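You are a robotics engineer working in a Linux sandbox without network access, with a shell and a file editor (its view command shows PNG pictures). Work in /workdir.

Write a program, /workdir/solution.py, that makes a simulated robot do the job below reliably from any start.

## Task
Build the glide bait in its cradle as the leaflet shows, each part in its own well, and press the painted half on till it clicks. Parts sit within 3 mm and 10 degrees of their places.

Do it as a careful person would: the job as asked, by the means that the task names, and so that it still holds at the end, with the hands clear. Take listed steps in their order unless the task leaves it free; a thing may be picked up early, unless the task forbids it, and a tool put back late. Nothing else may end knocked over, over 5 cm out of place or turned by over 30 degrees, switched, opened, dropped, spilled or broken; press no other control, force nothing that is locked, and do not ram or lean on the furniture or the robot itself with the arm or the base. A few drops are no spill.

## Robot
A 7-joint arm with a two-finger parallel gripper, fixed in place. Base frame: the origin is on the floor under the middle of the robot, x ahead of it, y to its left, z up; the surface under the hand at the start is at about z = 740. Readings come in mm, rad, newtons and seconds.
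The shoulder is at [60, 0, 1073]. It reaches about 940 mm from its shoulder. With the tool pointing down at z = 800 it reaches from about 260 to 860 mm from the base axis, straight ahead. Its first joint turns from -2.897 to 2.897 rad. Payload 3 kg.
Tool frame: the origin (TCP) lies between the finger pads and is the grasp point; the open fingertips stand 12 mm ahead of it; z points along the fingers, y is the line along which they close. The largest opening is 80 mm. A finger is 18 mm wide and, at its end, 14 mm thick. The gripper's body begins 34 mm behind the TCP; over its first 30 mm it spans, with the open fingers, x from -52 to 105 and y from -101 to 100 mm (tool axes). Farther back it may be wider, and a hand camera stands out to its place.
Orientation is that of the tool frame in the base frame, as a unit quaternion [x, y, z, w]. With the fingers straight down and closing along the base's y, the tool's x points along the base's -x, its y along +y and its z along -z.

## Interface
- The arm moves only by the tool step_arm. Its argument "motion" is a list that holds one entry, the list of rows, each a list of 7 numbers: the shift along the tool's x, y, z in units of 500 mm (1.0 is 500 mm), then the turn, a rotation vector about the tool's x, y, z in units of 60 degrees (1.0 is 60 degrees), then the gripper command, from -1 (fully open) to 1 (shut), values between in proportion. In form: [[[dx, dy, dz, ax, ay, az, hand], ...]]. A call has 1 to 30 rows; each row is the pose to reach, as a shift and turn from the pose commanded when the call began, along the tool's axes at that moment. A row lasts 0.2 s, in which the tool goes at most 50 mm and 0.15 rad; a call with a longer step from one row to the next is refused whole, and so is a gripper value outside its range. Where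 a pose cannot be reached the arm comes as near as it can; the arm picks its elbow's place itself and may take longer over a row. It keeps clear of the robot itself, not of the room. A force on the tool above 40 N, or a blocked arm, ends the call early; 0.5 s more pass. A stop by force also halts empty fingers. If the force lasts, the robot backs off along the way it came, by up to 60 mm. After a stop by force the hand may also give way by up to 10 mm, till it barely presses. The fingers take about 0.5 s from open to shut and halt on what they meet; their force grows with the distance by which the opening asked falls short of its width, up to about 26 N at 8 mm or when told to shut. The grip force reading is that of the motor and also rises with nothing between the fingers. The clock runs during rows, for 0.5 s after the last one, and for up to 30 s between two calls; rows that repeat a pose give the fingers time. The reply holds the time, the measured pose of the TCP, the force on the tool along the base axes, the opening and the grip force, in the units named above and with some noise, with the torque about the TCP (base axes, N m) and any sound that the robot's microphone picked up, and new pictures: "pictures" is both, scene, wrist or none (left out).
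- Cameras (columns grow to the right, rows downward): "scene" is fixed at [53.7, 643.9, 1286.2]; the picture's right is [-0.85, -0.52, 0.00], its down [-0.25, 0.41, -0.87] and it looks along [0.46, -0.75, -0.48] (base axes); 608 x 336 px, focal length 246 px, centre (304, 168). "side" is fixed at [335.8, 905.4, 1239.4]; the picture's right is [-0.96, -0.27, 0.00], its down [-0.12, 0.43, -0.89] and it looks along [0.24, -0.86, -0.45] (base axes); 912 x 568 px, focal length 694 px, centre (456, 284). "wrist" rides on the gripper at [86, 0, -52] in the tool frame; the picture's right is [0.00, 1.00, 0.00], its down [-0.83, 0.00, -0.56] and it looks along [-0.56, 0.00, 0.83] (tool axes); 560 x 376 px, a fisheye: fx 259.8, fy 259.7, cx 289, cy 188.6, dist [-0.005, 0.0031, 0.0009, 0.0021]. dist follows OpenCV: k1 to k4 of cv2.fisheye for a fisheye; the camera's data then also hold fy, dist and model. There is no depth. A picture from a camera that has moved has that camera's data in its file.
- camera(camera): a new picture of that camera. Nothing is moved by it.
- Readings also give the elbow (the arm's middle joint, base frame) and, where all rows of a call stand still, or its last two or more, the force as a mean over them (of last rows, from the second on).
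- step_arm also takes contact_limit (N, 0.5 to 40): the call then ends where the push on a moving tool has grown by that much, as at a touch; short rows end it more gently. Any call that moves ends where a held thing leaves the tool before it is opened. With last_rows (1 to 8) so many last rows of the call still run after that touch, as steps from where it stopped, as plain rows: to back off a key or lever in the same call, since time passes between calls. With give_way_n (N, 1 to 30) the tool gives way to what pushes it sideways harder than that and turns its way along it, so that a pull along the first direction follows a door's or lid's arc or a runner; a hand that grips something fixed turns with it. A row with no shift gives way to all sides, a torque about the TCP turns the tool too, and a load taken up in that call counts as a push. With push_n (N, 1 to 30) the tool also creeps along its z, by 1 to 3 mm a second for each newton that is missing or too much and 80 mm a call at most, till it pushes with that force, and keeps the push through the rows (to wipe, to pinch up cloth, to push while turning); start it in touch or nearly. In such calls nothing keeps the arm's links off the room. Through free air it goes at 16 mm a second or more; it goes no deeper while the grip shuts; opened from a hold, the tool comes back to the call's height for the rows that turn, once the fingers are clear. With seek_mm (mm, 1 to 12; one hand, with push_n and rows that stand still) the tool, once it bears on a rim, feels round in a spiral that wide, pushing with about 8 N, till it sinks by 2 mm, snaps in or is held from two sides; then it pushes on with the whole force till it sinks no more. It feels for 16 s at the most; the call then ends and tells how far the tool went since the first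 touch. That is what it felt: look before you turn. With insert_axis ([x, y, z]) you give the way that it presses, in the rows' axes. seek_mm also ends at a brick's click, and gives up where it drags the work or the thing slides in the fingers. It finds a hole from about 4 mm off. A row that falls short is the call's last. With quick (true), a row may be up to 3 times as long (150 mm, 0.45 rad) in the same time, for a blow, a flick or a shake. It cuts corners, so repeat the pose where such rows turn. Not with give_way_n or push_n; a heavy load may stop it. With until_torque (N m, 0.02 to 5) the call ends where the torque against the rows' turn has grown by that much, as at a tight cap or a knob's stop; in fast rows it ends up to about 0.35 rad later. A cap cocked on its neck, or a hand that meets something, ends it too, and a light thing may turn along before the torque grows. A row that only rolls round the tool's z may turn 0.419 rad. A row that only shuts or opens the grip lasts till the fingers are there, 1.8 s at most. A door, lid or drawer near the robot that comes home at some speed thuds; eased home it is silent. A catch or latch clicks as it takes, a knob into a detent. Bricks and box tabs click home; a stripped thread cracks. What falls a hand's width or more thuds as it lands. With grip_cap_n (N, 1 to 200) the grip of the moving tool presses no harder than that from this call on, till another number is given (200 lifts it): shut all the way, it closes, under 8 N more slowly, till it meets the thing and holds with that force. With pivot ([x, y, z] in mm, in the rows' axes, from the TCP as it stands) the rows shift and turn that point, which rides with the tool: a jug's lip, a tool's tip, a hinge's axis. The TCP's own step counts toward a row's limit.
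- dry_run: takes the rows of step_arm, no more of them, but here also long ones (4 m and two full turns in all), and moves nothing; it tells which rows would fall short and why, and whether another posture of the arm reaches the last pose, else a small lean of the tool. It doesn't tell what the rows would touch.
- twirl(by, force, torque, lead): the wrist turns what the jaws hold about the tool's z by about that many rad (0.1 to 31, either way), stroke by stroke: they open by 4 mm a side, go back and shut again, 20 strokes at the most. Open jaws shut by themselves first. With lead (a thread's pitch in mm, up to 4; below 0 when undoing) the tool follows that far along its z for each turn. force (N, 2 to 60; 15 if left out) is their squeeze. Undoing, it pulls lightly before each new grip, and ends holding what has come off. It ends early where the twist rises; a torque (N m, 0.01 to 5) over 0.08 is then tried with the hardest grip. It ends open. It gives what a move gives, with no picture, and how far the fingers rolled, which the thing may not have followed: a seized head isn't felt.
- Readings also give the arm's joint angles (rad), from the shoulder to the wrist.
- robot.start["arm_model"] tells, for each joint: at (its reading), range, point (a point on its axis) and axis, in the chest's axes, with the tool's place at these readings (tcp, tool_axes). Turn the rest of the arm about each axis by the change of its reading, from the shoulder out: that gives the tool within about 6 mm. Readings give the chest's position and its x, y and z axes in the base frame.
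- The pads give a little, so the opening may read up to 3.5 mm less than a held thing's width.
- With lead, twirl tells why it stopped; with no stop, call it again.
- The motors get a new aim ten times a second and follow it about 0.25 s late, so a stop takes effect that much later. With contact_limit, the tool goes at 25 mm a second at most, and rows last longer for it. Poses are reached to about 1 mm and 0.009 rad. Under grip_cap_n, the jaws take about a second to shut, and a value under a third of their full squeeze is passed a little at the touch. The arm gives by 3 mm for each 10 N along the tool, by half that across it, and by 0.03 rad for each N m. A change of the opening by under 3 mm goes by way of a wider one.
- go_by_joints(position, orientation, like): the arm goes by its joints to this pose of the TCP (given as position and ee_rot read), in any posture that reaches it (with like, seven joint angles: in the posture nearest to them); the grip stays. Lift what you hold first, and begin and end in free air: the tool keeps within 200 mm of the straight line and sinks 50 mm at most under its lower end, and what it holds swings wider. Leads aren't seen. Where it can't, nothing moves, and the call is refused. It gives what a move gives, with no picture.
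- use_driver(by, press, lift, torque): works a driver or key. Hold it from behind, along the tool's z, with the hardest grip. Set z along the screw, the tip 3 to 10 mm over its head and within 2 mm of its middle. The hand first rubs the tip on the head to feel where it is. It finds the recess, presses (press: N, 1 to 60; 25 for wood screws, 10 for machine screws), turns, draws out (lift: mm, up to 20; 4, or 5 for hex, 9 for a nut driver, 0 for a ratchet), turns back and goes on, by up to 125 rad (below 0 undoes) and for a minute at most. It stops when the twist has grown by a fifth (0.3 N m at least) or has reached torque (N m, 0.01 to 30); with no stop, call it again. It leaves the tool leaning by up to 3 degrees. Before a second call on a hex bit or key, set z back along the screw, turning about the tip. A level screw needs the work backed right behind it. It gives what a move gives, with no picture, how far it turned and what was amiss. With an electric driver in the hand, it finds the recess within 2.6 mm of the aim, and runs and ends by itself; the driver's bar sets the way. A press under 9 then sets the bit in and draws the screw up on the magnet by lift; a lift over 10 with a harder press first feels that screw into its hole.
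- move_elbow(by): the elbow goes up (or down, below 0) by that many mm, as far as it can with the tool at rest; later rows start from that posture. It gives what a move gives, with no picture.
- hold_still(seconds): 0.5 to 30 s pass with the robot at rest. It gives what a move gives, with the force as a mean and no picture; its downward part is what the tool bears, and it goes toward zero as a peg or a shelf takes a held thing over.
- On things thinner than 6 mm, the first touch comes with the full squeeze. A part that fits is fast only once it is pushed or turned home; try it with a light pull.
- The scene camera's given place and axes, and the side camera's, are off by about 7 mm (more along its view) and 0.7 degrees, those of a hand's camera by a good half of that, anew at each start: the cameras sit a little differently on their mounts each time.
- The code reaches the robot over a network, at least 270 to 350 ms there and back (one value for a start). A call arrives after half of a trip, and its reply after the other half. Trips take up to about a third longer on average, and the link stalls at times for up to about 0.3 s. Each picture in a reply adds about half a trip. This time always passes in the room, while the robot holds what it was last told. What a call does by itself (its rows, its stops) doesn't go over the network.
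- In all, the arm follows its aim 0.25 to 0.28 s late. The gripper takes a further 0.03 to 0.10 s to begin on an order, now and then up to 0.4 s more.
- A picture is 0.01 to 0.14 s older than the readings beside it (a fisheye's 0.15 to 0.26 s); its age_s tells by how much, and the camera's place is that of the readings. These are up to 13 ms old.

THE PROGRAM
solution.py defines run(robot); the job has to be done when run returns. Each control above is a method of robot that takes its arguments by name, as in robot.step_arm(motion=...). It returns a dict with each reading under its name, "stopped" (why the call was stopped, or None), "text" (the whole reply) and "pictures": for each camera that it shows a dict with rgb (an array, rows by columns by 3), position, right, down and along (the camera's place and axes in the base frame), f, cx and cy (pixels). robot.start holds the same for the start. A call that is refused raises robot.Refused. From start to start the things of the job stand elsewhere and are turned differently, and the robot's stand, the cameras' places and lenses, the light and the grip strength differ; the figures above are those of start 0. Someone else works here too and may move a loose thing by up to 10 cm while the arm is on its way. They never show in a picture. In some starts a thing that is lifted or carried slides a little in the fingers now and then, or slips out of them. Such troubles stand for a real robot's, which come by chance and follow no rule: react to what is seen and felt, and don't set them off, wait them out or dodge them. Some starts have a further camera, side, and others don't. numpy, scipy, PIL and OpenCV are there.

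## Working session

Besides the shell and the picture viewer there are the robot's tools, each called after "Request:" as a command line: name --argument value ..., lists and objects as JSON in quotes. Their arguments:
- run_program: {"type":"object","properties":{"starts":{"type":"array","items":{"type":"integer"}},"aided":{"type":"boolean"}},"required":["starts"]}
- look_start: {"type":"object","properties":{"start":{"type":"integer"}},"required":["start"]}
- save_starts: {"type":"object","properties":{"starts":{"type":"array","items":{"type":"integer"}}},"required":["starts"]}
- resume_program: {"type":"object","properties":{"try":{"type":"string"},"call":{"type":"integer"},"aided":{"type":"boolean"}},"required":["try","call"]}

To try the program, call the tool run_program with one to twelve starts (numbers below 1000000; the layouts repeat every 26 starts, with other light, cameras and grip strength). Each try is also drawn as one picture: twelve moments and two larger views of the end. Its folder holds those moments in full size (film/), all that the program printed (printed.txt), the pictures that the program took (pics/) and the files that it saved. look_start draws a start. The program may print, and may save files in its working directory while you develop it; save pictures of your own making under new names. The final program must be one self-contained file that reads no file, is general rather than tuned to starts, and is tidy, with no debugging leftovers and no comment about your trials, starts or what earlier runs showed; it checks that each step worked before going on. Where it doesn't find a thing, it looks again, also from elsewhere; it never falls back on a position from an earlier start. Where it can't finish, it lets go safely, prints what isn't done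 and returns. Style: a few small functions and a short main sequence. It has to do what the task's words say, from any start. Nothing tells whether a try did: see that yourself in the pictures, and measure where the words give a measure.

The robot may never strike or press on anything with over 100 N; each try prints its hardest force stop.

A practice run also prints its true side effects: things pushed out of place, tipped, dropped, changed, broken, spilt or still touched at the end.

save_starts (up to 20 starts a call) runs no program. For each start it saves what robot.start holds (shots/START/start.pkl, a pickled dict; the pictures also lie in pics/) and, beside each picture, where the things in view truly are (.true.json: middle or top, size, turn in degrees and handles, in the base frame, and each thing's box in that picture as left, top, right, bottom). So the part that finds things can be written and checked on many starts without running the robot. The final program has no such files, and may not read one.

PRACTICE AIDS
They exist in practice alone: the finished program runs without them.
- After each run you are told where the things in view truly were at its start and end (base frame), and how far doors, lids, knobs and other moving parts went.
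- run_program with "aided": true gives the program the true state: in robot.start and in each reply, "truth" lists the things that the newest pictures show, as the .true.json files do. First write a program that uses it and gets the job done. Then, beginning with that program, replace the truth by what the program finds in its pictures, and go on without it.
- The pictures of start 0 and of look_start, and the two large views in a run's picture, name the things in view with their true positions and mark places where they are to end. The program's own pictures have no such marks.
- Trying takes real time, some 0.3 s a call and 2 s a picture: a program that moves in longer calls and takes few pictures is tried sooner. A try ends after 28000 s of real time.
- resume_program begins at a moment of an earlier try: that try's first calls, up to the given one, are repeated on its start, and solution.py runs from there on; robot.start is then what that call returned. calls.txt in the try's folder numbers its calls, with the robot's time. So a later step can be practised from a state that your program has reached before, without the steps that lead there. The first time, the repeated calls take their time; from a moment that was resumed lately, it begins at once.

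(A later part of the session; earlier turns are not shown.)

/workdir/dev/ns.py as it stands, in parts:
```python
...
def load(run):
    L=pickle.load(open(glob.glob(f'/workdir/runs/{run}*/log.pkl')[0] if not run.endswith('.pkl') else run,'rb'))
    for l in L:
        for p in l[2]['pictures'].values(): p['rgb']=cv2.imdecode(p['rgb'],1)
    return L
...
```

```bash
cd /workdir && cat src/70_look.py src/90_halves.py
```

```text
# ------------------------------------------------------------------------------------------------- looking
def travel(arm, bench, end, step=40, rest=1, pictures="none", **carried):
    """Takes the tool to a pose on a clear way, and on a new one from wherever the arm falls short."""
    for _ in range(3):
        if arm.go(*route(bench, arm.aim, end, arm.reply["opening"], **carried), step=step, rest=rest, pictures=pictures):
            return
        note("SHORT", bench.local(arm.tool[:3, 3]), bench.local(end[:3, 3]))  #dev
        carried.pop("via", None)
    raise Trouble("the arm fell short")


def look_from(arm, bench, tool, **options):
    travel(arm, bench, tool, rest=4, pictures="wrist", **options)
    return arm.view


def first_sight(arm):
    """The cradle's rough pose, from the fixed camera or else from the hand, which turns on the spot for it."""
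    here = arm.aim[:3, 3]
    for turn in (None, 0, -80, 80):
        if turn is None:
            view = SceneView(arm.robot.start["pictures"]["scene"])
        else:
            view = arm.picture(pose(here, rot(z=azimuth(here) + turn) @ DOWN))
        T, likely = spot("cradle", view)
        note("spot", "first", T[:3, 3], heading(T), likely)  #dev
        if likely > 0.55:
            return T if apply(inv(T), SHOULDER)[1] < 0 else T @ pose(R=rot(z=180))
    raise Trouble("the cradle is not to be seen")


def overview(arm, bench, name):
    """The rough pose of the cradle or of a half, from high above."""
    found = []
    tag("overview")  #dev
    for xy in ((0, -20), (-170, -110), (170, -110)):
        found.append(spot(name, look_from(arm, bench, bench.frame @ pose((*xy, 240), rot(z=90) @ DOWN))))
        note("spot", name, found[-1][0][:3, 3], heading(found[-1][0]), found[-1][1])  #dev
        if found[-1][1] > 0.55:
            break
    T, likely = max(found, key=lambda item: item[1])
    if likely < 0.45:
        raise Trouble(f"the {name} is not to be seen")
    return T


def look_over(arm, bench, T, count):
    """Pictures of a large thing from poses that differ as much as can be."""
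    along, yaw, pitch, right = grid([-75, 0, 75], np.linspace(-1, 1, 9) * (30 + 10 * count), [-12, 0, 28], [-20, 20]).T
    R = rot(z=azimuth(T[:3, 3]) + WRIST_MIDDLE + yaw) @ rot(y=pitch) @ DOWN
    tools = aimed(apply(T, along[:, None] * (1, 0, 0)), R, 165, right, 12)
    tools = tools[in_reach(tools, 10) & (bench.room(tools, 80) > 15)]
    if not len(tools):
        raise Trouble("there is no room for a look")
    q, chosen = to_turns(tools) / (100, 100, 100, 25, 25, 80), [awkwardness(tools).argmin()]
    while len(chosen) < count:
        chosen.append(norm(q[:, None] - q[chosen], axis=2).min(1).argmax())
    return [look_from(arm, bench, tools[k]) for k in sorted(chosen, key=lambda k: q[k, 5])]


def locate_large(arm, bench, name, T=None, calibrate=False):
    """The exact pose of the cradle or of a half, which is expected at T, if that is given.  The painted half's
    outline tells little about its tilt, so a level pose on one of the grounds is preferred for it."""
    shape, mount = SHAPES[name], arm.mount.copy()
    for _ in range(3):
        T = overview(arm, bench, name) if T is None else T
        tag("cal" if calibrate else name)  #dev
        views, found = look_over(arm, bench, T, 8 if calibrate else 5 if shape.painted else 3), []
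        starts = [(T, (30, 30, 10, 2, 2, 10), 0)]
        starts += [(pose(at_height(T[:2, 3], bench.frame[2, 3] + z), rot(z=heading(T))), LEVEL, credit)
                   for z, credit in LID_LEVELS if shape.painted]
        for (start, spread, credit), flip in product(starts, (0, 180)):
            arm.mount[:] = mount
            T = fit(shape, start @ pose(R=rot(z=flip)), views, FAR, spread, calibrate=calibrate)
            found.append((match(shape, T, views)[0] + credit, T, arm.mount.copy()))
        share, T, arm.mount[:] = max(found, key=lambda item: item[0])
        note("located", name, bench.local(T[:3, 3]), rotvec(inv(bench.frame) @ T), [f[0] for f in found])  #dev
        if share > 0.72:
            return T
        T, arm.mount[:] = None, mount
    raise Trouble(f"the {name} could not be located")


def get_bearings(arm):
    """Finds the bench and the lower half, and calibrates the camera on the way."""
    bench = Bench(raised(first_sight(arm), -CRADLE_Z))
    bench.put_half("lower half", locate_large(arm, bench, "lower half", calibrate=True))
    note("mount", arm.mount[:3, 3] - CAMERA_AT @ CAMERA_AXES, rotvec(arm.mount))  #dev
    bench.frame = bench.face = levelled(locate_large(arm, bench, "cradle"))
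    return bench


def survey(arm, bench, shift=0):
    """Goes over the whole bench and lists the loose parts."""
    views = []
    tag("survey")  #dev
    for k, x in enumerate((-390, -220, 50, 230, 410)):
        for y in (-190, -70, 50, 170)[::(-1) ** (k + 1)]:
            tool = bench.frame @ pose((x + shift, y + 86 - shift, TABLE_Z + 147), rot(z=90) @ DOWN)
            while not in_reach(tool, 8) and norm(tool[:2, 3]) > 500:
                tool[:2, 3] -= 10 * unit(tool[:2, 3] - SHOULDER[:2])
            views.append(look_from(arm, bench, tool))
    bench.take_stock(views)
    note("stock", [(t.kinds[0][:3], *bench.local(t.middle)[:2].round().astype(int).tolist(), round(float(t.weight), 2)) for t in bench.loose if t.weight > 0.17])  #dev


def locate(arm, bench, thing):
    """Finds out what the thing is and how it lies.  Returns the pictures of it, or None if nothing is there."""
    views = []
    others = [other.T[:3, 3] for other in (*bench.loose, *bench.seated.values())
              if other.T is not None and other is not thing]
    tag("locate")  #dev
    while len(views) < 4 and (tool := next_look(bench, thing, views, arm.aim, arm.reply["opening"])) is not None:
        views.append(look_from(arm, bench, tool))
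        if len(views) < 2:
            continue
        kind, T = identify(thing, views, bench.grounds(thing), others, leaning=len(views) > 2)
        share, tint = match(SHAPES[kind], T, views)[0], tint_at(T[:3, 3], views, bench.grey)
        if RADII.get(kind) == 6:
            kind = min(("weight", "rattle"), key=lambda kind: norm(tint - TINTS[kind]))
        note("see", thing.kinds, thing.weight, kind, bench.local(T[:3, 3]), "up", T[2, :3], share, tint, T=T, kind=kind)  #dev
        if share > (0.6 if len(views) == 2 or thing.weight < 0.25 else 0.52) and tinted_like(kind, tint) and not bench.buried(T):
            thing.put(kind, rested(kind, T)).weight = max(thing.weight, 0.3)
            bench.loose = [other for other in bench.loose if other.T is not None or not thing.covers(other.middle)]
            return views
        if share < (0.33 if thing.weight > 0.2 else 0.5) and (kind not in PLATES or thing.doubt > 6):
            break
    bench.loose.remove(thing)


def find(arm, bench, kind):
    """A loose part of the kind, located, and the pictures of it.  Fainter marks are looked at only after new
    surveys, and last of all the cradle is searched."""
    for least, shift in ((0.2, 25), (0.08, -20), (0, None)):
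        for thing in sorted(bench.loose, key=bench.promise, reverse=True):
            if kind in thing.kinds and bench.promise(thing) > least and thing in bench.loose:
                views = locate(arm, bench, thing)
                if views and thing.kinds == [kind]:
                    return thing, views
        if shift is not None:
            survey(arm, bench, shift)
            for point in grid(np.arange(-125, 126, 50), [-22, 15], [0]):
                bench.mislay(Thing([kind], None), apply(bench.face, point), 0.07)
    raise Trouble(f"no {kind} is to be found")


def seat_height(bench, well, views):
    """How far the peg in a well stands above its place; infinite if it is not seen there."""
    shape, place = SHAPES[well[0]], bench.well(well)
    starts = [raised(place, z) for z in (0, 3, 6, 9)]
    if well[0] in PLATES:
        out = unit(shape.points.mean(0) * (1, 1, 0))
        edge = pose(out * (38 if well[0] == "tail fin" else 11))
        starts += [place @ edge @ pose(R=rot(*tilt * np.cross(UP, out))) @ inv(edge) for tilt in (3, 6, 9, 12)]
    found = [fit(shape, T, views, NEAR[1:], (0.3, 0.3, 2, 2, 2, 2), between=True) for T in starts]
    share, height = max([(match(shape, T, views, True)[0], (T - place)[2, 3]) for T in found if (T - place)[2, 3] > -2]
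                        + [(0.45, np.inf)])
    note("seat", well[0], height, share)  #dev
    return height


def look_at(arm, bench, thing, count):
    """Close pictures of a thing from different sides."""
    views = []
    tag("look at")  #dev
    for _ in range(count):
        tool = next_look(bench, thing, views, arm.aim, arm.reply["opening"])
        views += [] if tool is None else [look_from(arm, bench, tool)]
    return views


def in_hand(kind, held, view):
    """The held thing's pose in the tool's frame: as before, unless the picture shows that it has slid down."""
    shape, T = SHAPES[kind], view.tool @ held
    found = [fit(shape, view.tool @ raised(held, slide), [view], NEAR, (0.25, 0.2, 1.5, 0.5, 1.5, 0.5), held[:3, :3].T,
                 between=True) for slide in (0, 2, 4, 6, 8)]
    share, slide = max((match(shape, F, [view], True)[0], (inv(view.tool) @ F - held)[2, 3]) for F in found)
    note("in hand", slide, match(shape, T, [view], True)[0], share, view.opening, T0=T, kind=kind)  #dev
    return raised(held, slide) if share > match(shape, T, [view], True)[0] + 0.15 else held


# ------------------------------------------------------------------------------------------------- the halves
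def half_grip(bench, name):
    """The tool's pose in the frame of a half: low on the lower half, the tips just under the painted half's rim."""
    choices = pose((*HALF_GRIP, 1 if name == "lower half" else TIP - 1.5), rot(z=np.array([0, 180])) @ DOWN)
    return choices[(awkwardness(bench.halves[name].T @ choices) + awkwardness(bench.face @ choices)).argmin()]


def move_half(arm, bench, name, height):
    """Takes a half by its edges and lowers it to that height over the bait's place, or else puts it back.
    Tells whether it got there."""
    half, grip = bench.halves[name], half_grip(bench, name)
    top = max(bench.face[2, 3], half.T[2, 3]) + height + 26
    arm.fingers(74)
    tag("half hover")  #dev
    view = look_from(arm, bench, drawn_back(half.T @ grip, 35))
    T = fit(SHAPES[name], half.T, [view], (5, *NEAR), (1, 1, 0.02, 0.005, 0.005, 0.3), between=True)
    note("half hover", apply(inv(half.T), T[:3, 3]), heading(inv(half.T) @ T), match(SHAPES[name], T, [view], True))  #dev
    if match(SHAPES[name], T, [view], True)[0] < 0.5 or norm((T - half.T)[:3, 3]) > 5:
        raise Trouble("it is not where it was")
    close_on(arm, half.T @ grip, 58)
    held = inv(arm.tool) @ half.T
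    held[1, 3] -= apply(held, (*HALF_GRIP, 0))[1]
    over = [raised(T, top - T[2, 3]) for T in (half.T, bench.face)]
    arm.go(*over @ inv(held), step=20)
    done, held = set_in(arm, bench, half, pose(height * UP), held)
    if done:
        let_go(arm, 12)
    else:
        arm.go(*over[::-1] @ inv(held), step=20)
        put_down(arm, bench, half, half.T, held)
    return done


def seat_lower_half(arm, bench):
    for _ in range(5):
        try:
            done = move_half(arm, bench, "lower half", 0)
        except Trouble as trouble:
            print(f"lower half: {trouble}")
            note("TROUBLE", "lower half", trouble)  #dev
            done = back_off(arm)
        T = locate_large(arm, bench, "lower half", bench.frame if done else None)
        bench.put_half("lower half", T)
        if norm(apply(inv(bench.frame) @ T, at_height(OUTLINE, 0)) - at_height(OUTLINE, 0), axis=1).max() < 4:
            bench.frame = bench.face = levelled(T)
            return
    raise Trouble("the lower half is not in the cradle")


def draw_forward(arm, bench):
    """Draws the painted half away from the leaflet with the fingertips if the hand has no room to grip it there.
    Tells whether it did."""
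    half, pulls = bench.halves["painted half"], np.arange(0, 24, 2)
    shifts = pose(-pulls[:, None] * bench.frame[:3, 1])
    _, hand = bench.gaps(shifts @ half.T @ half_grip(bench, "painted half"), 74)
    note("pull", hand)  #dev
    if hand[2] > 0:
        return False
    shift = shifts[np.argmax(np.append(hand[:-1] > 0, True))]
    hook = drawn_back(half.T @ pose((HALF_GRIP[0], 41, 0), rot(z=-3) @ rot(x=12) @ rot(z=90) @ DOWN), TIP)
    arm.fingers(60)
    travel(arm, bench, raised(hook, 25))
    if lower(arm, hook, 3) < 3:
        arm.move(shifts[2] @ shift @ arm.aim, step=4, contact_limit=8)
    arm.go(raised(inv(shifts[1]) @ arm.aim, 30), step=10)
    half.put("painted half", shift @ half.T)
    return True


def press_home(arm, bench):
    """Presses the painted half down in the middle, then near its ends, till it has clicked and is down."""
    bench.put_half("painted half", raised(bench.face, 4))
    for (x, y), force in zip(PRESS_POINTS * 2, (18, 18, 18, 30, 30, 30)):
        if press(arm, bench, (x, y, HALF_THICK + LID_Z), force) < 2 and "snap" in arm.sounds:
            return True
    return False


def close_bait(arm, bench):
    """Sets the painted half on the pegs, presses it home and looks whether it lies there."""
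    arm.sounds = ""
    for _ in range(8):
        T = locate_large(arm, bench, "painted half", bench.halves["painted half"].T)
        bench.put_half("painted half", T)
        if "snap" in arm.sounds:
            if norm(apply(inv(bench.face), T[:3, 3])) > 4:
                break
            return
        try:
            if draw_forward(arm, bench):
                continue
            if not move_half(arm, bench, "painted half", 4.5):
                fill_all(arm, bench)
            elif not press_home(arm, bench):
                break
        except Trouble as trouble:
            print(f"painted half: {trouble}")
            note("TROUBLE", "painted half", trouble)  #dev
            back_off(arm)
    raise Trouble("the painted half has not clicked home")


def run(robot):
    arm = Arm(robot)
    try:
        bench = get_bearings(arm)
        seat_lower_half(arm, bench)
        bench.put_half("painted half", locate_large(arm, bench, "painted half"))
        survey(arm, bench)
        fill_all(arm, bench)
        close_bait(arm, bench)
        print("Done: the glide bait is built and has clicked shut.")
    except Trouble as trouble:
        print("Not done:", trouble)
    back_off(arm)
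```

```bash
cd /workdir && cat src/60_plan.py; ls shots | tr '\n' ' '; ls runs | tail -20
```

```text
# ------------------------------------------------------------------------------------------------- planning
def route(bench, start, end, opening, via=(), **carried):
    """The lowest clear way between two tool poses, over the given points, as the poses to go through."""
    first, last = to_turns(np.array([start, end]))
    corners = first + np.minimum(np.linspace(0, 1 + len(via) / 4, len(via) + 2), 1)[:, None] * (last - first)
    corners[1:-1, :2] = np.reshape(via, (-1, 3))[:, :2]
    corners, ways = from_turns(corners), [[end]] * (not len(via))
    for lift, back in grid([0, 15, 35, 70, 120, 180], [0, 50, 120]):
        top = max(start[2, 3], end[2, 3]) + lift
        ways.append([pose(at_height(T[:2, 3] - back * unit(T[:2, 3] - SHOULDER[:2]), top), T[:3, :3])
                     for T in corners] + [end])
    steps = [path([start, *way], 9, 5) for way in ways]
    gaps = np.split(bench.room(np.concatenate([[start, end], *steps]), opening, **carried),
                    np.cumsum([2] + [len(s) for s in steps[:-1]]))
    enough = min(gaps[0].min() - 0.5, 8)
    faults = [max(enough - gap.min(), 0) + 0.5 * (~in_reach(s, -4)).sum() for gap, s in zip(gaps[1:], steps)]
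    return ways[np.argmin(faults)]


def detour(bench, start, end):
    """The points by which a part comes to its well from the side, so as not to pass over the seated ones."""
    (x0, y0, _), (x1, _, _) = bench.local(start[:3, 3]), bench.local(end[:3, 3])
    return apply(bench.frame, [(x, 72 * np.sign(y0), 0) for x in (np.clip(x0, -190, 190), x1)])


def awkwardness(tools):
    """A cost for tool poses that lean, twist the wrist or lie at the edge of the arm's reach."""
    q = to_turns(tools)
    roll = q[:, 5] - azimuth(q[:, :3]) - WRIST_MIDDLE
    return np.square(norm(q[:, 3:5], axis=1) / 30) + np.square(roll / 150) ** 2 + 0.7 * ~in_reach(tools, 14)


def next_look(bench, thing, earlier, tool, opening):
    """A tool pose for a close, open view of the thing from another side than in the earlier ones, or None."""
    size = norm(thing.outline[:, :2] - thing.middle[:2], axis=1).max()
    yaw, pitch, farther, right, up = grid(np.arange(0, 360, 15), [-20, 0, 15], [0, 25, 60, 110], [-28, 0, 28],
                                          [-5, 19]).T
    yaw = yaw + to_turns(tool)[5]
    tools = aimed(thing.middle, rot(z=yaw) @ rot(y=pitch) @ DOWN, 90 + 0.8 * size + farther, right, up)
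    rays = apply(tools, [CAMERA_AT])[:, 0] - thing.middle
    cost = farther / 25 + awkwardness(tools) + np.maximum(angle(rays, UP) - 30, 0) / 8 + 0.5 * (right == 0)
    cost += abs(to_turns(tools)[:, 5] - to_turns(tool)[5]) / 70
    if earlier:
        cost += np.maximum(50 - np.min([angle(rays, view.eye - thing.middle) for view in earlier], 0), 0) / 6
    sights = bench.local(thing.middle + unit(rays)[:, None] * np.arange(18, 110, 4)[:, None])
    cost += 6 * (sights[..., 2] < grown(bench.ground, 9)[cells(sights)]).any(1)
    cost += 12 * (sights[..., 2] < bench.ground[cells(sights)]).any(1)
    cost[~in_reach(tools, 6) | (bench.room(tools, opening) < 8)] = np.inf
    return tools[cost.argmin()] if np.isfinite(cost.min()) else None


def grips_on(kind, side, width, face, pitches):
    """The grips on two faces of a peg, whose half sizes are given; `side` turns y across them."""
    pitch, deep, aside = grid(pitches, np.arange(-5, 8), np.arange(-10, 11, 2)).T
    tools = pose(R=side @ rot(y=pitch) @ DOWN) @ pose(np.c_[aside, 0 * deep, deep - TIP])
    touching = grid(np.linspace(-face[0], face[0], 6), [0], np.linspace(-face[1], face[1], 16)) @ side.T
    x, _, z = np.moveaxis(apply(inv(tools), touching), -1, 0)
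    cover = np.clip(np.minimum(FINGER_HALF - abs(x), TIP - z) / 2 + 0.5, 0, 1).mean(1) * face[1] / 7.5
    x, y, z = np.moveaxis(apply(inv(tools), SHAPES[kind].points), -1, 0)
    in_the_way = (abs(y) > width / 2 + 0.3) & (abs(x) < FINGER_HALF + 1.1) & (z < TIP + 1.1) | (z < -28)
    ok = (cover > 0.12) & ~in_the_way.any(1)
    cost = 14 * np.maximum(0.38 - cover, 0) + np.square(aside / 7) + np.maximum(deep - 3, 0) / 10
    return tools[ok], np.full(ok.sum(), width), cost[ok]


@cache
def grips(kind):
    """The ways to hold a part: tool poses in its frame, the widths between the fingers, and costs."""
    if kind in RADII:
        r = RADII[kind]
        sets = [(rot(), 2 * r, (1, 7.5), np.arange(-90, 90, 5)), (rot(x=90), 18, (0.7 * r, 0.7 * r), [0])]
    else:
        sets = [(rot(z=turn), *((12, (2.5, 7.5)) if turn % 180 else (6, (5, 7.5))), np.arange(-180, 180, 6))
                for turn in (0, 90, 180, 270)]
        sets += [(rot(x=turn) @ rot(y=90), 18, (2, 5), np.arange(0, 360, 15)) for turn in (-90, 90)]
    return [np.concatenate(column) for column in zip(*[grips_on(kind, *one) for one in sets])]


def righted(kind, T):
    """The part's pose and those into which the closing fingers would tip a leaning peg, each with the angle and
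    with the width that the fingers have to close on for it."""
    up, found = T[2, :3], [(T, 0, 0)]
    for k, width, axis in ((0, 12, (0, 1, 0)), (1, 6, (-1, 0, 0))) if kind not in RADII else ():
        lean = np.degrees(np.arctan(up[k] / (up[2] + 1e-9)))
        if 6 < abs(lean) < 52 and abs(up[1 - k]) < 0.6:
            foot = pose(np.eye(3)[k] * (1 - width / 2) * np.sign(up[k]) - 9 * UP * np.sign(up[2]))
            found += [(T @ foot @ pose(R=rot(*np.multiply(axis, share * lean))) @ inv(foot), abs(share * lean), width)
                      for share in (0.35, 0.7, 1)]
    return found


class Plan(NamedTuple):
    """How to take a part: the tool's pose for it, the grip in the part's frame, and where the part is to go."""
    pick: np.ndarray
    grip: np.ndarray
    width: float
    opening: float
    place: np.ndarray
    into_well: bool
    cost: float


def cheapest(bench, tools, costs, opening, without):
    """For each grip (a column of tool poses), the best of those that are in reach and clear: its row and cost."""
    costs = np.where(-tools[..., 2, 2] > 0.55, costs, np.inf)
    open_ = np.isfinite(costs)
    costs[open_] += np.where(in_reach(tools[open_]), awkwardness(tools[open_]), np.inf)
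    for failed in bench.failed:
        off = inv(failed) @ tools
        costs += 3 * ((norm(off[..., :3, 3], axis=-1) < 14) & (abs(off[..., 1, 1]) > 0.9) & (off[..., 2, 2] > 0.96))
    openings = np.broadcast_to(opening, costs.shape)
    for width in np.unique(openings):
        chosen = np.isfinite(costs) & (openings == width)
        if chosen.any():
            fingers, hand = bench.gaps(tools[chosen], width, without)
            tight = next(bench.gaps(tools[chosen], width, without, margin=4)) < 0
            costs[chosen] += np.where(np.minimum(fingers, hand) > 0.6, 0.5 / np.maximum(fingers, 0.6) + 1.5 * tight
                                      + 2 / (np.maximum(hand, 0) + 1), np.inf)
    return costs.argmin(0), costs.min(0)


def plan_move(bench, thing, places, place_costs, into_well):
    """The best way to take the thing to one of the places (poses of the part), or None."""
    kind = thing.kinds[0]
    holds, widths, costs = grips(kind)
    short = np.maximum(1 - apply(holds, [(-FINGER_HALF, 0, TIP), (FINGER_HALF, 0, TIP)])[..., 2].min(1), 0)
    if into_well:
        over_plate = (widths == 12) | (kind != "tail fin")
        costs = np.where((short < 4) & (holds[:, 2, 2] < -0.8) & over_plate, costs + short / 2.5, np.inf)
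    usable = np.flatnonzero(np.isfinite(costs))
    variants = [(T @ S, *rest) for T, *rest in righted(kind, thing.T) for S in equals(kind)]
    starts, tips, needed = map(np.array, zip(*variants))
    tipping = np.where((needed[:, None] == widths[usable]) | (tips[:, None] == 0), tips[:, None] / 14, np.inf)
    gaps = 8 + 2 * np.round(tips / 5)[:, None]
    picks = starts[:, None] @ holds[usable]
    rows, pick_costs = cheapest(bench, picks, tipping + costs[usable], widths[usable] + gaps, thing)
    order = np.argsort(pick_costs)[:np.isfinite(pick_costs).sum()]
    turns = np.unique(np.round(holds[usable[order], :3, :3], 3) + 0, axis=0, return_inverse=True)[1]
    best = [k for turn in np.unique(turns) for k in order[turns == turn][:40 if into_well else 12]]
    if not best:
        return None
    chosen = usable[best]
    ends = places[:, None] @ pose(short[chosen, None] * UP * into_well)
    spots, total = cheapest(bench, ends @ holds[chosen], place_costs[:, None] + pick_costs[best], widths[chosen], thing)
    k = total.argmin()
    if np.isinf(total[k]):
        return None
    row, g = rows[best[k]], chosen[k]
    return Plan(picks[row, best[k]], holds[g], widths[g], widths[g] + gaps[row, 0], ends[spots[k], k], into_well, total[k])


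def plan_insertion(bench, thing, well):
    places = bench.well(well) @ np.array([S for S in equals(well[0]) if S[2, 2] > 0])
    return plan_move(bench, thing, places, np.zeros(len(places)), True)


def free_spot(bench, thing):
    """A point of the table in front of the cradle with nothing near it."""
    heights = bench.heights(thing)
    spots = [xy for xy in grid([0, 90, -90, 180, -180, 270, -270], [-160, -210])
             if heights[cells(xy + grid(*[np.arange(-80, 81, 2)] * 2))].max() < BOARD_Z - 1]
    if not spots:
        raise Trouble("there is no room on the table")
    spot = min(spots, key=lambda xy: norm(xy - bench.local(thing.middle)[:2] / 3))
    return apply(bench.frame, at_height(spot, TABLE_Z))


def standing(kind, R, spot):
    """The poses of a part, turned by R, that just touches the table at the spot."""
    return pose(spot - (R[..., 2, :] @ SHAPES[kind].points.T).min(-1)[..., None] * UP, R)


def plan_parking(bench, thing):
    """A way to stand the thing up on a free spot of the table; or to set a fin on its plate's edge, from which it
    falls upright; or else to lay the thing there as it is."""
    kind, spot = thing.kinds[0], free_spot(bench, thing)
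    tilts = np.array([(0, 0), (6, 0), (-6, 0), (0, 6), (0, -6), (0, 12), (0, -12)])
    choices = [(rot(*tilts.T), np.square(norm(tilts, axis=1) / 6))]
    if kind in PLATES and thing.T[2, 2] < 0:
        choices += [(rot(x=np.array([45, 60, 75]) * np.sign(RESTS[kind][0][1])), np.arange(3.))]
    choices += [((thing.T @ equals(kind))[:, :3, :3], np.zeros(len(equals(kind))))]
    for stances, costs in choices:
        yaw, k = grid(np.arange(0, 360, 30), np.arange(len(costs))).T
        R = rot(z=yaw) @ stances[k]
        astray = angle(R[:, :, 0], bench.face[:3, 0]) / 90 * (kind not in RADII)
        if kind in PLATES and stances[0, 2, 2] < 0:      # it is turned over best with its plate toward the robot
            astray = angle(R @ SHAPES[kind].points.mean(0), -bench.face[:3, 1]) / 30
        plan = plan_move(bench, thing, standing(kind, R, spot), costs[k] + astray, False)
        if plan:
            return plan


def plan_tipping(bench, thing):
    """For a fin that stands on its edge, the tool's poses before and after a push that tips it upright, or None."""
    if thing.kinds[0] not in PLATES or abs(thing.T[2, 2]) > 0.4:
        return None
    ahead, level = -unit(thing.T[:3, 2] * (1, 1, 0)), thing.outline[:, 2].max() - 8
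    point = at_height(thing.outline[thing.outline[:, 2] > level, :2].mean(0), level + TIP)
    turns = rot(z=np.degrees(np.arctan2(ahead[1], ahead[0])) + np.arange(0, 360, 90)) @ DOWN
    starts, ends = pose(point - 22 * ahead, turns), pose(point + 15 * ahead, turns)
    clear = in_reach(starts) & in_reach(ends) & (bench.room(starts, 0) > 1) & (bench.room(ends, 0, thing) > 1)
    k = (awkwardness(starts) + np.array([0, 1, 0, 1]) + 100 * ~clear).argmin()
    return (starts[k], ends[k]) if clear[k] else None


def plan_fetching(bench, thing):
    """A way to bring a part out of a far or tight place, holding it by whatever comes between the fingers."""
    kind, plans = thing.kinds[0], []
    yaw, pitch, roll, aside, high = grid(np.arange(0, 360, 10), [-32, -20, 0, 20, 32, 42, 50], [-12, 0, 12],
                                         [-14, -7, 0, 7, 14], [1.5, 5, 10]).T
    R = rot(z=yaw) @ rot(y=pitch) @ rot(x=roll) @ DOWN
    tools = pose(thing.T[:3, 3], R) @ pose(np.c_[aside, 0 * aside, 0 * aside - TIP])
    lowest = apply(tools, finger_points(24))[..., 2].min(1)
    tools = tools @ pose(((thing.outline[:, 2].min() + high - lowest) / R[:, 2, 2])[:, None] * UP)
    for tool in tools[in_reach(tools)]:
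        x, y, z = apply(inv(tool), thing.outline).T
        between, firm = (abs(x) < FINGER_HALF + 1.5) & (z < TIP + 1.5), (abs(x) < FINGER_HALF - 1) & (z < TIP - 2)
        if firm.sum() > 10 and np.ptp(y[between]) < 50 and z.min() > -28:
            tool = tool @ pose((0, (y[between].min() + y[between].max()) / 2, 0))
            plans.append((tool, 40 / firm.sum() + np.ptp(y[between]) / 10, 4 * np.ceil(np.ptp(y[between]) / 4) + 6))
    if plans:
        tools, costs, openings = map(np.array, zip(*plans))
        costs = cheapest(bench, tools[None], costs[None], openings[None], thing)[1]
        if np.isfinite(costs.min()):
            pick, spot = tools[costs.argmin()], free_spot(bench, thing)
            place = standing(kind, rot(z=azimuth(spot) - azimuth(pick[:3, 3])) @ thing.T[:3, :3], spot)
            return Plan(pick, inv(thing.T) @ pick, None, openings[costs.argmin()], place, False, costs.min())


def plan_step(bench, thing, well):
    """What to do with a part next: take it to its well, or first to the table where it can be held better."""
    for bench.give in (0, 8, 16, 24):
        plan = plan_insertion(bench, thing, well)
        if not plan or plan.cost > 7 and thing.weight < 2:
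            plan = plan_parking(bench, thing) or plan_fetching(bench, thing) or plan
        if plan:
            break
    note("give", bench.give) if bench.give else 0  #dev
    bench.give = 0
    return plan


0 1 10 11 12 13 14 15 16 17 18 19 2 20 21 22 23 24 25 3 4 5 6 7 8 9 018_start3
019_start0
019_start15
020_start0
020_start15
021_start26
021_start27
021_start28
021_start30
021_start32
021_start37
022_start27
022_start30
022_start32
023_start29
023_start31
023_start33
023_start34
023_start42
023_start50
```

```bash
cd /workdir && python3 -c "
import pickle
for s in range(26):
    d=pickle.load(open(f'shots/{s}/start.pkl','rb'))
    print(s,[round(x) for x in d['position']], list(d['pictures']))
"; tail -5 solution.py | cut -c1-200; grep -c DROP solution.py
```

```text
0 [318, -261, 1073] ['scene', 'wrist', 'side']
1 [398, 101, 1062] ['scene', 'wrist', 'side']
2 [454, 317, 1038] ['scene', 'wrist', 'side']
3 [550, -28, 1097] ['scene', 'wrist', 'side']
4 [404, 388, 1005] ['scene', 'wrist', 'side']
5 [493, -19, 1059] ['scene', 'wrist', 'side']
6 [127, 518, 1064] ['scene', 'wrist', 'side']
7 [372, -322, 1074] ['scene', 'wrist', 'side']
8 [406, -6, 1024] ['scene', 'wrist', 'side']
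9 [180, 433, 1094] ['scene', 'wrist', 'side']
10 [432, -221, 1018] ['scene', 'wrist', 'side']
11 [178, 342, 1049] ['scene', 'wrist', 'side']
12 [432, 276, 1014] ['scene', 'wrist', 'side']
13 [440, 205, 1083] ['scene', 'wrist', 'side']
14 [356, -313, 1054] ['scene', 'wrist', 'side']
15 [335, 418, 1004] ['scene', 'wrist', 'side']
16 [26, 474, 994] ['scene', 'wrist', 'side']
17 [440, 186, 1041] ['scene', 'wrist', 'side']
18 [457, 199, 1025] ['scene', 'wrist', 'side']
19 [430, 156, 1007] ['scene', 'wrist', 'side']
20 [418, 247, 1013] ['scene', 'wrist', 'side']
21 [154, 381, 1035] ['scene', 'wrist', 'side']
22 [520, -130, 1064] ['scene', 'wrist', 'side']
23 [478, 1, 1053] ['scene', 'wrist', 'side']
24 [32, 463, 1096] ['scene', 'wrist', 'side']
25 [350, 383, 1094] ['scene', 'wrist', 'side']
    r = _ROBOT = _Rec(robot); t = _tm.process_time(); w = _tm.time()
    try: _run(r)
    except Exception: print(_tb.format_exc()[-1500:])
    _pk.dump(r.log, open('log.pkl', 'wb')); _pk.dump((_NOTES, _STATES), open('notes.pkl', 'wb'))
    print('calls', len(r.log) - 1, 'pictures', sum(1 for l in r.log if l[2]['pictures']), 'cpu %.0f wall %.0f' % (_tm.process_time() - t, _tm.time() - w), 'sim', r.log[-1][2].get('t'))
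1
```

Request:
run_program --starts '[24,14]' --aided true

```text
start 24: the program ran to its end; ended at 2699 s after 705 calls; force stops 0; side effects: none; picture: runs/024_start24/film.png
truly, at the start (base frame, mm): lower bait half middle [397.0, 608.0, 765.0], turned -45.0 degrees; grey lead weight middle [566.0, 279.0, 758.0], turned -25.0 degrees; grey lead weight middle [628.0, 287.0, 746.0], turned -135.0 degrees; grey lead weight middle [433.0, 380.0, 758.0], turned -167.0 degrees; grey lead weight middle [564.0, 383.0, 758.0], turned 88.0 degrees; brass rattle middle [681.0, 560.0, 749.0], turned 166.0 degrees; brass rattle middle [513.0, 376.0, 758.0], turned -138.0 degrees; brass rattle middle [483.0, 370.0, 758.0], turned -28.0 degrees; blue dowel middle [499.0, 419.0, 758.0], turned -33.0 degrees; blue dowel middle [716.0, 264.0, 749.0], turned -132.0 degrees; short hook hanger middle [518.0, 325.0, 754.0], turned -43.0 degrees; short hook hanger middle [591.0, 218.0, 749.0], turned -124.0 degrees; long line tie middle [662.0, 499.0, 758.0], turned 97.0 degrees; green back fin middle [144.0, 644.0, 750.0], turned 140.0 degrees; yellow back fin middle [240.0, 732.0, 754.0], turned -144.0 degrees; red belly fin middle [189.0, 816.0, 754.0], turned -119.0 degrees
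truly, at the end (base frame, mm): lower bait half middle [324.0, 536.0, 771.0], turned -45.0 degrees; grey lead weight middle [259.0, 585.0, 780.0], turned -6.0 degrees; grey lead weight middle [328.0, 513.0, 780.0], turned 16.0 degrees; grey lead weight middle [300.0, 541.0, 780.0], turned -125.0 degrees; grey lead weight middle [286.0, 555.0, 780.0], turned 79.0 degrees; brass rattle middle [351.0, 507.0, 780.0], turned -119.0 degrees; brass rattle middle [328.0, 541.0, 780.0], turned 85.0 degrees; brass rattle middle [286.0, 583.0, 780.0], turned 58.0 degrees; blue dowel middle [378.0, 477.0, 780.0], turned 60.0 degrees; blue dowel middle [255.0, 606.0, 780.0], turned -50.0 degrees; short hook hanger middle [261.0, 559.0, 780.0], turned -46.0 degrees; short hook hanger middle [303.0, 517.0, 780.0], turned -46.0 degrees; long line tie middle [228.0, 630.0, 780.0], turned -45.0 degrees; green back fin middle [324.0, 584.0, 779.0], turned -45.0 degrees; yellow back fin middle [367.0, 533.0, 779.0], turned -46.0 degrees; red belly fin middle [352.0, 470.0, 779.0], turned -45.0 degrees
weight: dropped
weight: dropped
rattle: dropped
dowel: dropped
hanger: dropped
tie: dropped
green fin: dropped
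yellow fin: dropped
red fin: dropped
tail fin: dropped
Done: the glide bait is built and has clicked shut.
calls 705 pictures 390 cpu 2447 wall 4867 sim 2699.3

start 14: the program ran to its end; ended at 2048 s after 573 calls; force stops 1, the hardest at 40 N; side effects: none; picture: runs/024_start14/film.png
truly, at the start (base frame, mm): lower bait half middle [661.0, 99.0, 765.0], turned -90.0 degrees; grey lead weight middle [547.0, -298.0, 749.0], turned 33.0 degrees; grey lead weight middle [724.0, -102.0, 758.0], turned 173.0 degrees; grey lead weight middle [647.0, -238.0, 758.0], turned 9.0 degrees; grey lead weight middle [601.0, -185.0, 758.0], turned -139.0 degrees; brass rattle middle [642.0, -95.0, 758.0], turned -53.0 degrees; brass rattle middle [646.0, -288.0, 746.0], turned -176.0 degrees; brass rattle middle [513.0, -87.0, 758.0], turned 135.0 degrees; blue dowel middle [548.0, -94.0, 758.0], turned 4.0 degrees; blue dowel middle [766.0, -347.0, 749.0], turned -12.0 degrees; short hook hanger middle [786.0, -127.0, 754.0], turned 130.0 degrees; short hook hanger middle [495.0, -212.0, 749.0], turned 161.0 degrees; long line tie middle [636.0, -372.0, 749.0], turned 120.0 degrees; green back fin middle [675.0, 308.0, 754.0], turned -29.0 degrees; yellow back fin middle [525.0, 312.0, 754.0], turned 29.0 degrees; red belly fin middle [734.0, 449.0, 754.0], turned 70.0 degrees
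truly, at the end (base frame, mm): lower bait half middle [559.0, 100.0, 771.0], turned -90.0 degrees; grey lead weight middle [546.0, 80.0, 780.0], turned 106.0 degrees; grey lead weight middle [545.0, 120.0, 780.0], turned -101.0 degrees; grey lead weight middle [547.0, 180.0, 780.0], turned -165.0 degrees; grey lead weight middle [545.0, 140.0, 780.0], turned -104.0 degrees; brass rattle middle [565.0, 100.0, 780.0], turned 15.0 degrees; brass rattle middle [564.0, 161.0, 780.0], turned -48.0 degrees; brass rattle middle [558.0, 60.0, 780.0], turned 136.0 degrees; blue dowel middle [556.0, 20.0, 780.0], turned 124.0 degrees; blue dowel middle [558.0, 198.0, 780.0], turned 59.0 degrees; short hook hanger middle [530.0, 100.0, 780.0], turned -89.0 degrees; short hook hanger middle [530.0, 160.0, 780.0], turned -90.0 degrees; long line tie middle [555.0, 235.0, 780.0], turned -90.0 degrees; green back fin middle [675.0, 308.0, 754.0], turned -29.0 degrees; yellow back fin middle [525.0, 312.0, 754.0], turned 29.0 degrees; red belly fin middle [734.0, 449.0, 754.0], turned 70.0 degrees
lower half: the fingers met something on their way
weight: dropped
weight: it is not where it was
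weight: dropped
rattle: dropped
rattle: dropped
dowel: dropped
dowel: the fingers did not close on it as planned
dowel: the fingers met something on their way
hanger: dropped
Not done: the arm fell short
calls 573 pictures 324 cpu 798 wall 2619 sim 2047.7
```

```bash
cd /workdir && grep -n -E "TROUBLE|SHORT|DROP|HEARD|spot" runs/024_start14/notes.txt | cut -c1-220; tail -40 runs/024_start14/notes.txt | cut -c1-260
```

```text
1:0 t0 spot first [551.3  70.3 763. ] -90.00 0.75
3:1 t7 spot lower half [662.8  98.5 773. ] -90.00 0.71
15:11 t50 spot cradle [556.7 101.8 763. ] -90.00 0.60
23:17 t71 TROUBLE lower half the fingers met something on their way
25:20 t79 spot lower half [660.9 100.5 773. ] -90.00 0.74
45:37 t133 spot painted half [760.6  99.2 763. ] -90.00 0.65
83:72 t255 DROP weight 1 (45 16 -13 -13)
85:74 t258 TROUBLE weight dropped [-81.6 -12.4  52.2]
163:141 t526 TROUBLE weight it is not where it was [284.6  41.4  17.9]
219:191 t704 DROP weight 2 (42 13 -15 -15)
221:193 t707 TROUBLE weight dropped [-19.7 -14.1  55. ]
282:242 t841 DROP rattle 1 (-47 -22 3 3)
284:244 t844 TROUBLE rattle dropped [-60.4   4.1  57. ]
370:316 t1114 DROP rattle 1 (-49 -26 -3 -3)
372:318 t1117 TROUBLE rattle dropped [38.3 -2.7 58.2]
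475:403 t1419 DROP dowel 2 (-49 -27 -5 -5)
477:405 t1421 TROUBLE dowel dropped [79.4 -7.4 57.3]
489:415 t1452 TROUBLE dowel the fingers did not close on it as planned [ 77.7 -39.    7.7]
525:447 t1618 TROUBLE dowel the fingers met something on their way [ 35.6 -71.8 -17.4]
612:521 t1827 DROP hanger 1 (-46 -20 -20 -20)
614:523 t1829 TROUBLE hanger dropped [ -1.5 -20.6  56.5]
671:569 t2042 SHORT [-270.2  117.4   18.3] [-271.6  166.1   19.6]
673:570 t2043 SHORT [-269.2  119.    19.7] [-271.6  166.1   19.6]
675:571 t2044 SHORT [-269.   121.4   19.2] [-271.6  166.1   19.6]
543 t1966 off [ 2.9 -0.4  0.8] [-0.11  0.11  0.1 ]
543 t1966 see (hanger) 2 hanger [   0.2 -165.   -30. ] up [-0.01  0.39  0.92] 0.72 [ 0.1 -0. ]
543 t1966 plan (hanger 0 -20) insert 3.35 6 20.00 lean 9.13 6.01 grip [-1.5  0.  14.3]
545 t1974 off [-1.1  0.7 -0.5] [-0.23  0.03  0.1 ]
545 t1974 hover [-0.08  0.02  0.05] (0.78 340.04)
546 t1977 approach False [ 0.9 -0.  -1.5] (-0.10 0.10 0.20)
547 t1978 closed 5.10 6 (0.00 0.40 1.20)
548 t1980 off [-1.   0.3 -2.6] [ 0.19  0.25 -0.38]
549 t1984 off [ 0.7 -1.  -0.5] [ 0.15 -0.33  0.17]
549 t1984 in hand 0.10 0.77 0.76 5.10
549 t1984 face [-0.25 -0.07  0.02] -0.02 (0.99 766.58)
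550 t1986 off [-0.12 -0.46 -0.81] [-0.09  0.24  0.14]
551 t1988 lowered [0.4 0.3 1.9] (-0.30 0.10 0.10) False
553 t1992 off [0.4 0.1 1.9] [-0.06  0.08 -0.34]
553 t1992 face [-0.54  0.04  0.02] 0.00 (0.99 701.93)
553 t1992 seat hanger 0.88 0.75
554 t1997 off [ 0.7  2.2 -0.3] [ 0.   -0.16  0.38]
555 t2000 off [-0.5 -1.7 -0.6] [-0.   -0.16  0.12]
555 t2000 see (weight hanger tie) 0.30 tie [457.5  68.  -30.3] up [0.01 0.   1.  ] 0.78 [ 0.1 -0.1]
555 t2000 plan (tie -118 -4) insert 0.47 6 14.00 lean 0.00 0.01 grip [ 0.   0.  14.4]
558 t2015 off [-0.88  0.64  0.87] [-0.1   0.06 -0.25]
558 t2015 hover [ 0.08 -0.04  0.03] (0.63 259.04)
559 t2018 approach False [ 0.6  1.4 -0.4] (0.10 0.50 0.60)
560 t2019 closed 5.10 6 (-0.20 -0.10 0.60)
561 t2021 off [ 0.24 -0.42  0.74] [ 0.36 -0.07 -0.19]
563 t2029 off [-0.5 -0.3 -1.8] [0.24 0.08 0.16]
563 t2029 in hand -0.46 0.73 0.73 5.10
563 t2029 face [-0.87 -0.24  0.03] -0.13 (0.96 715.79)
564 t2031 off [-0.03  0.56 -0.89] [0.24 0.08 0.04]
565 t2033 lowered [-0.63 -0.44  0.81] (-0.60 -0.70 -0.50) False
567 t2036 off [-0.1 -0.8  3.1] [-0.24 -0.09 -0.05]
567 t2036 face [-0.9  -0.48  0.04] 0.12 (0.98 662.87)
567 t2036 seat tie 0.37 0.68
568 t2040 off [-1.7 -0.1 -2.1] [-0.24 -0.08 -0.01]
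569 t2042 off [0. 0. 0.] [-0. -0.  0.]
569 t2042 SHORT [-270.2  117.4   18.3] [-271.6  166.1   19.6]
570 t2043 off [0. 0. 0.] [ 0.  0. -0.]
570 t2043 SHORT [-269.2  119.    19.7] [-271.6  166.1   19.6]
571 t2044 off [0. 0. 0.] [ 0.  0. -0.]
571 t2044 SHORT [-269.   121.4   19.2] [-271.6  166.1   19.6]
```

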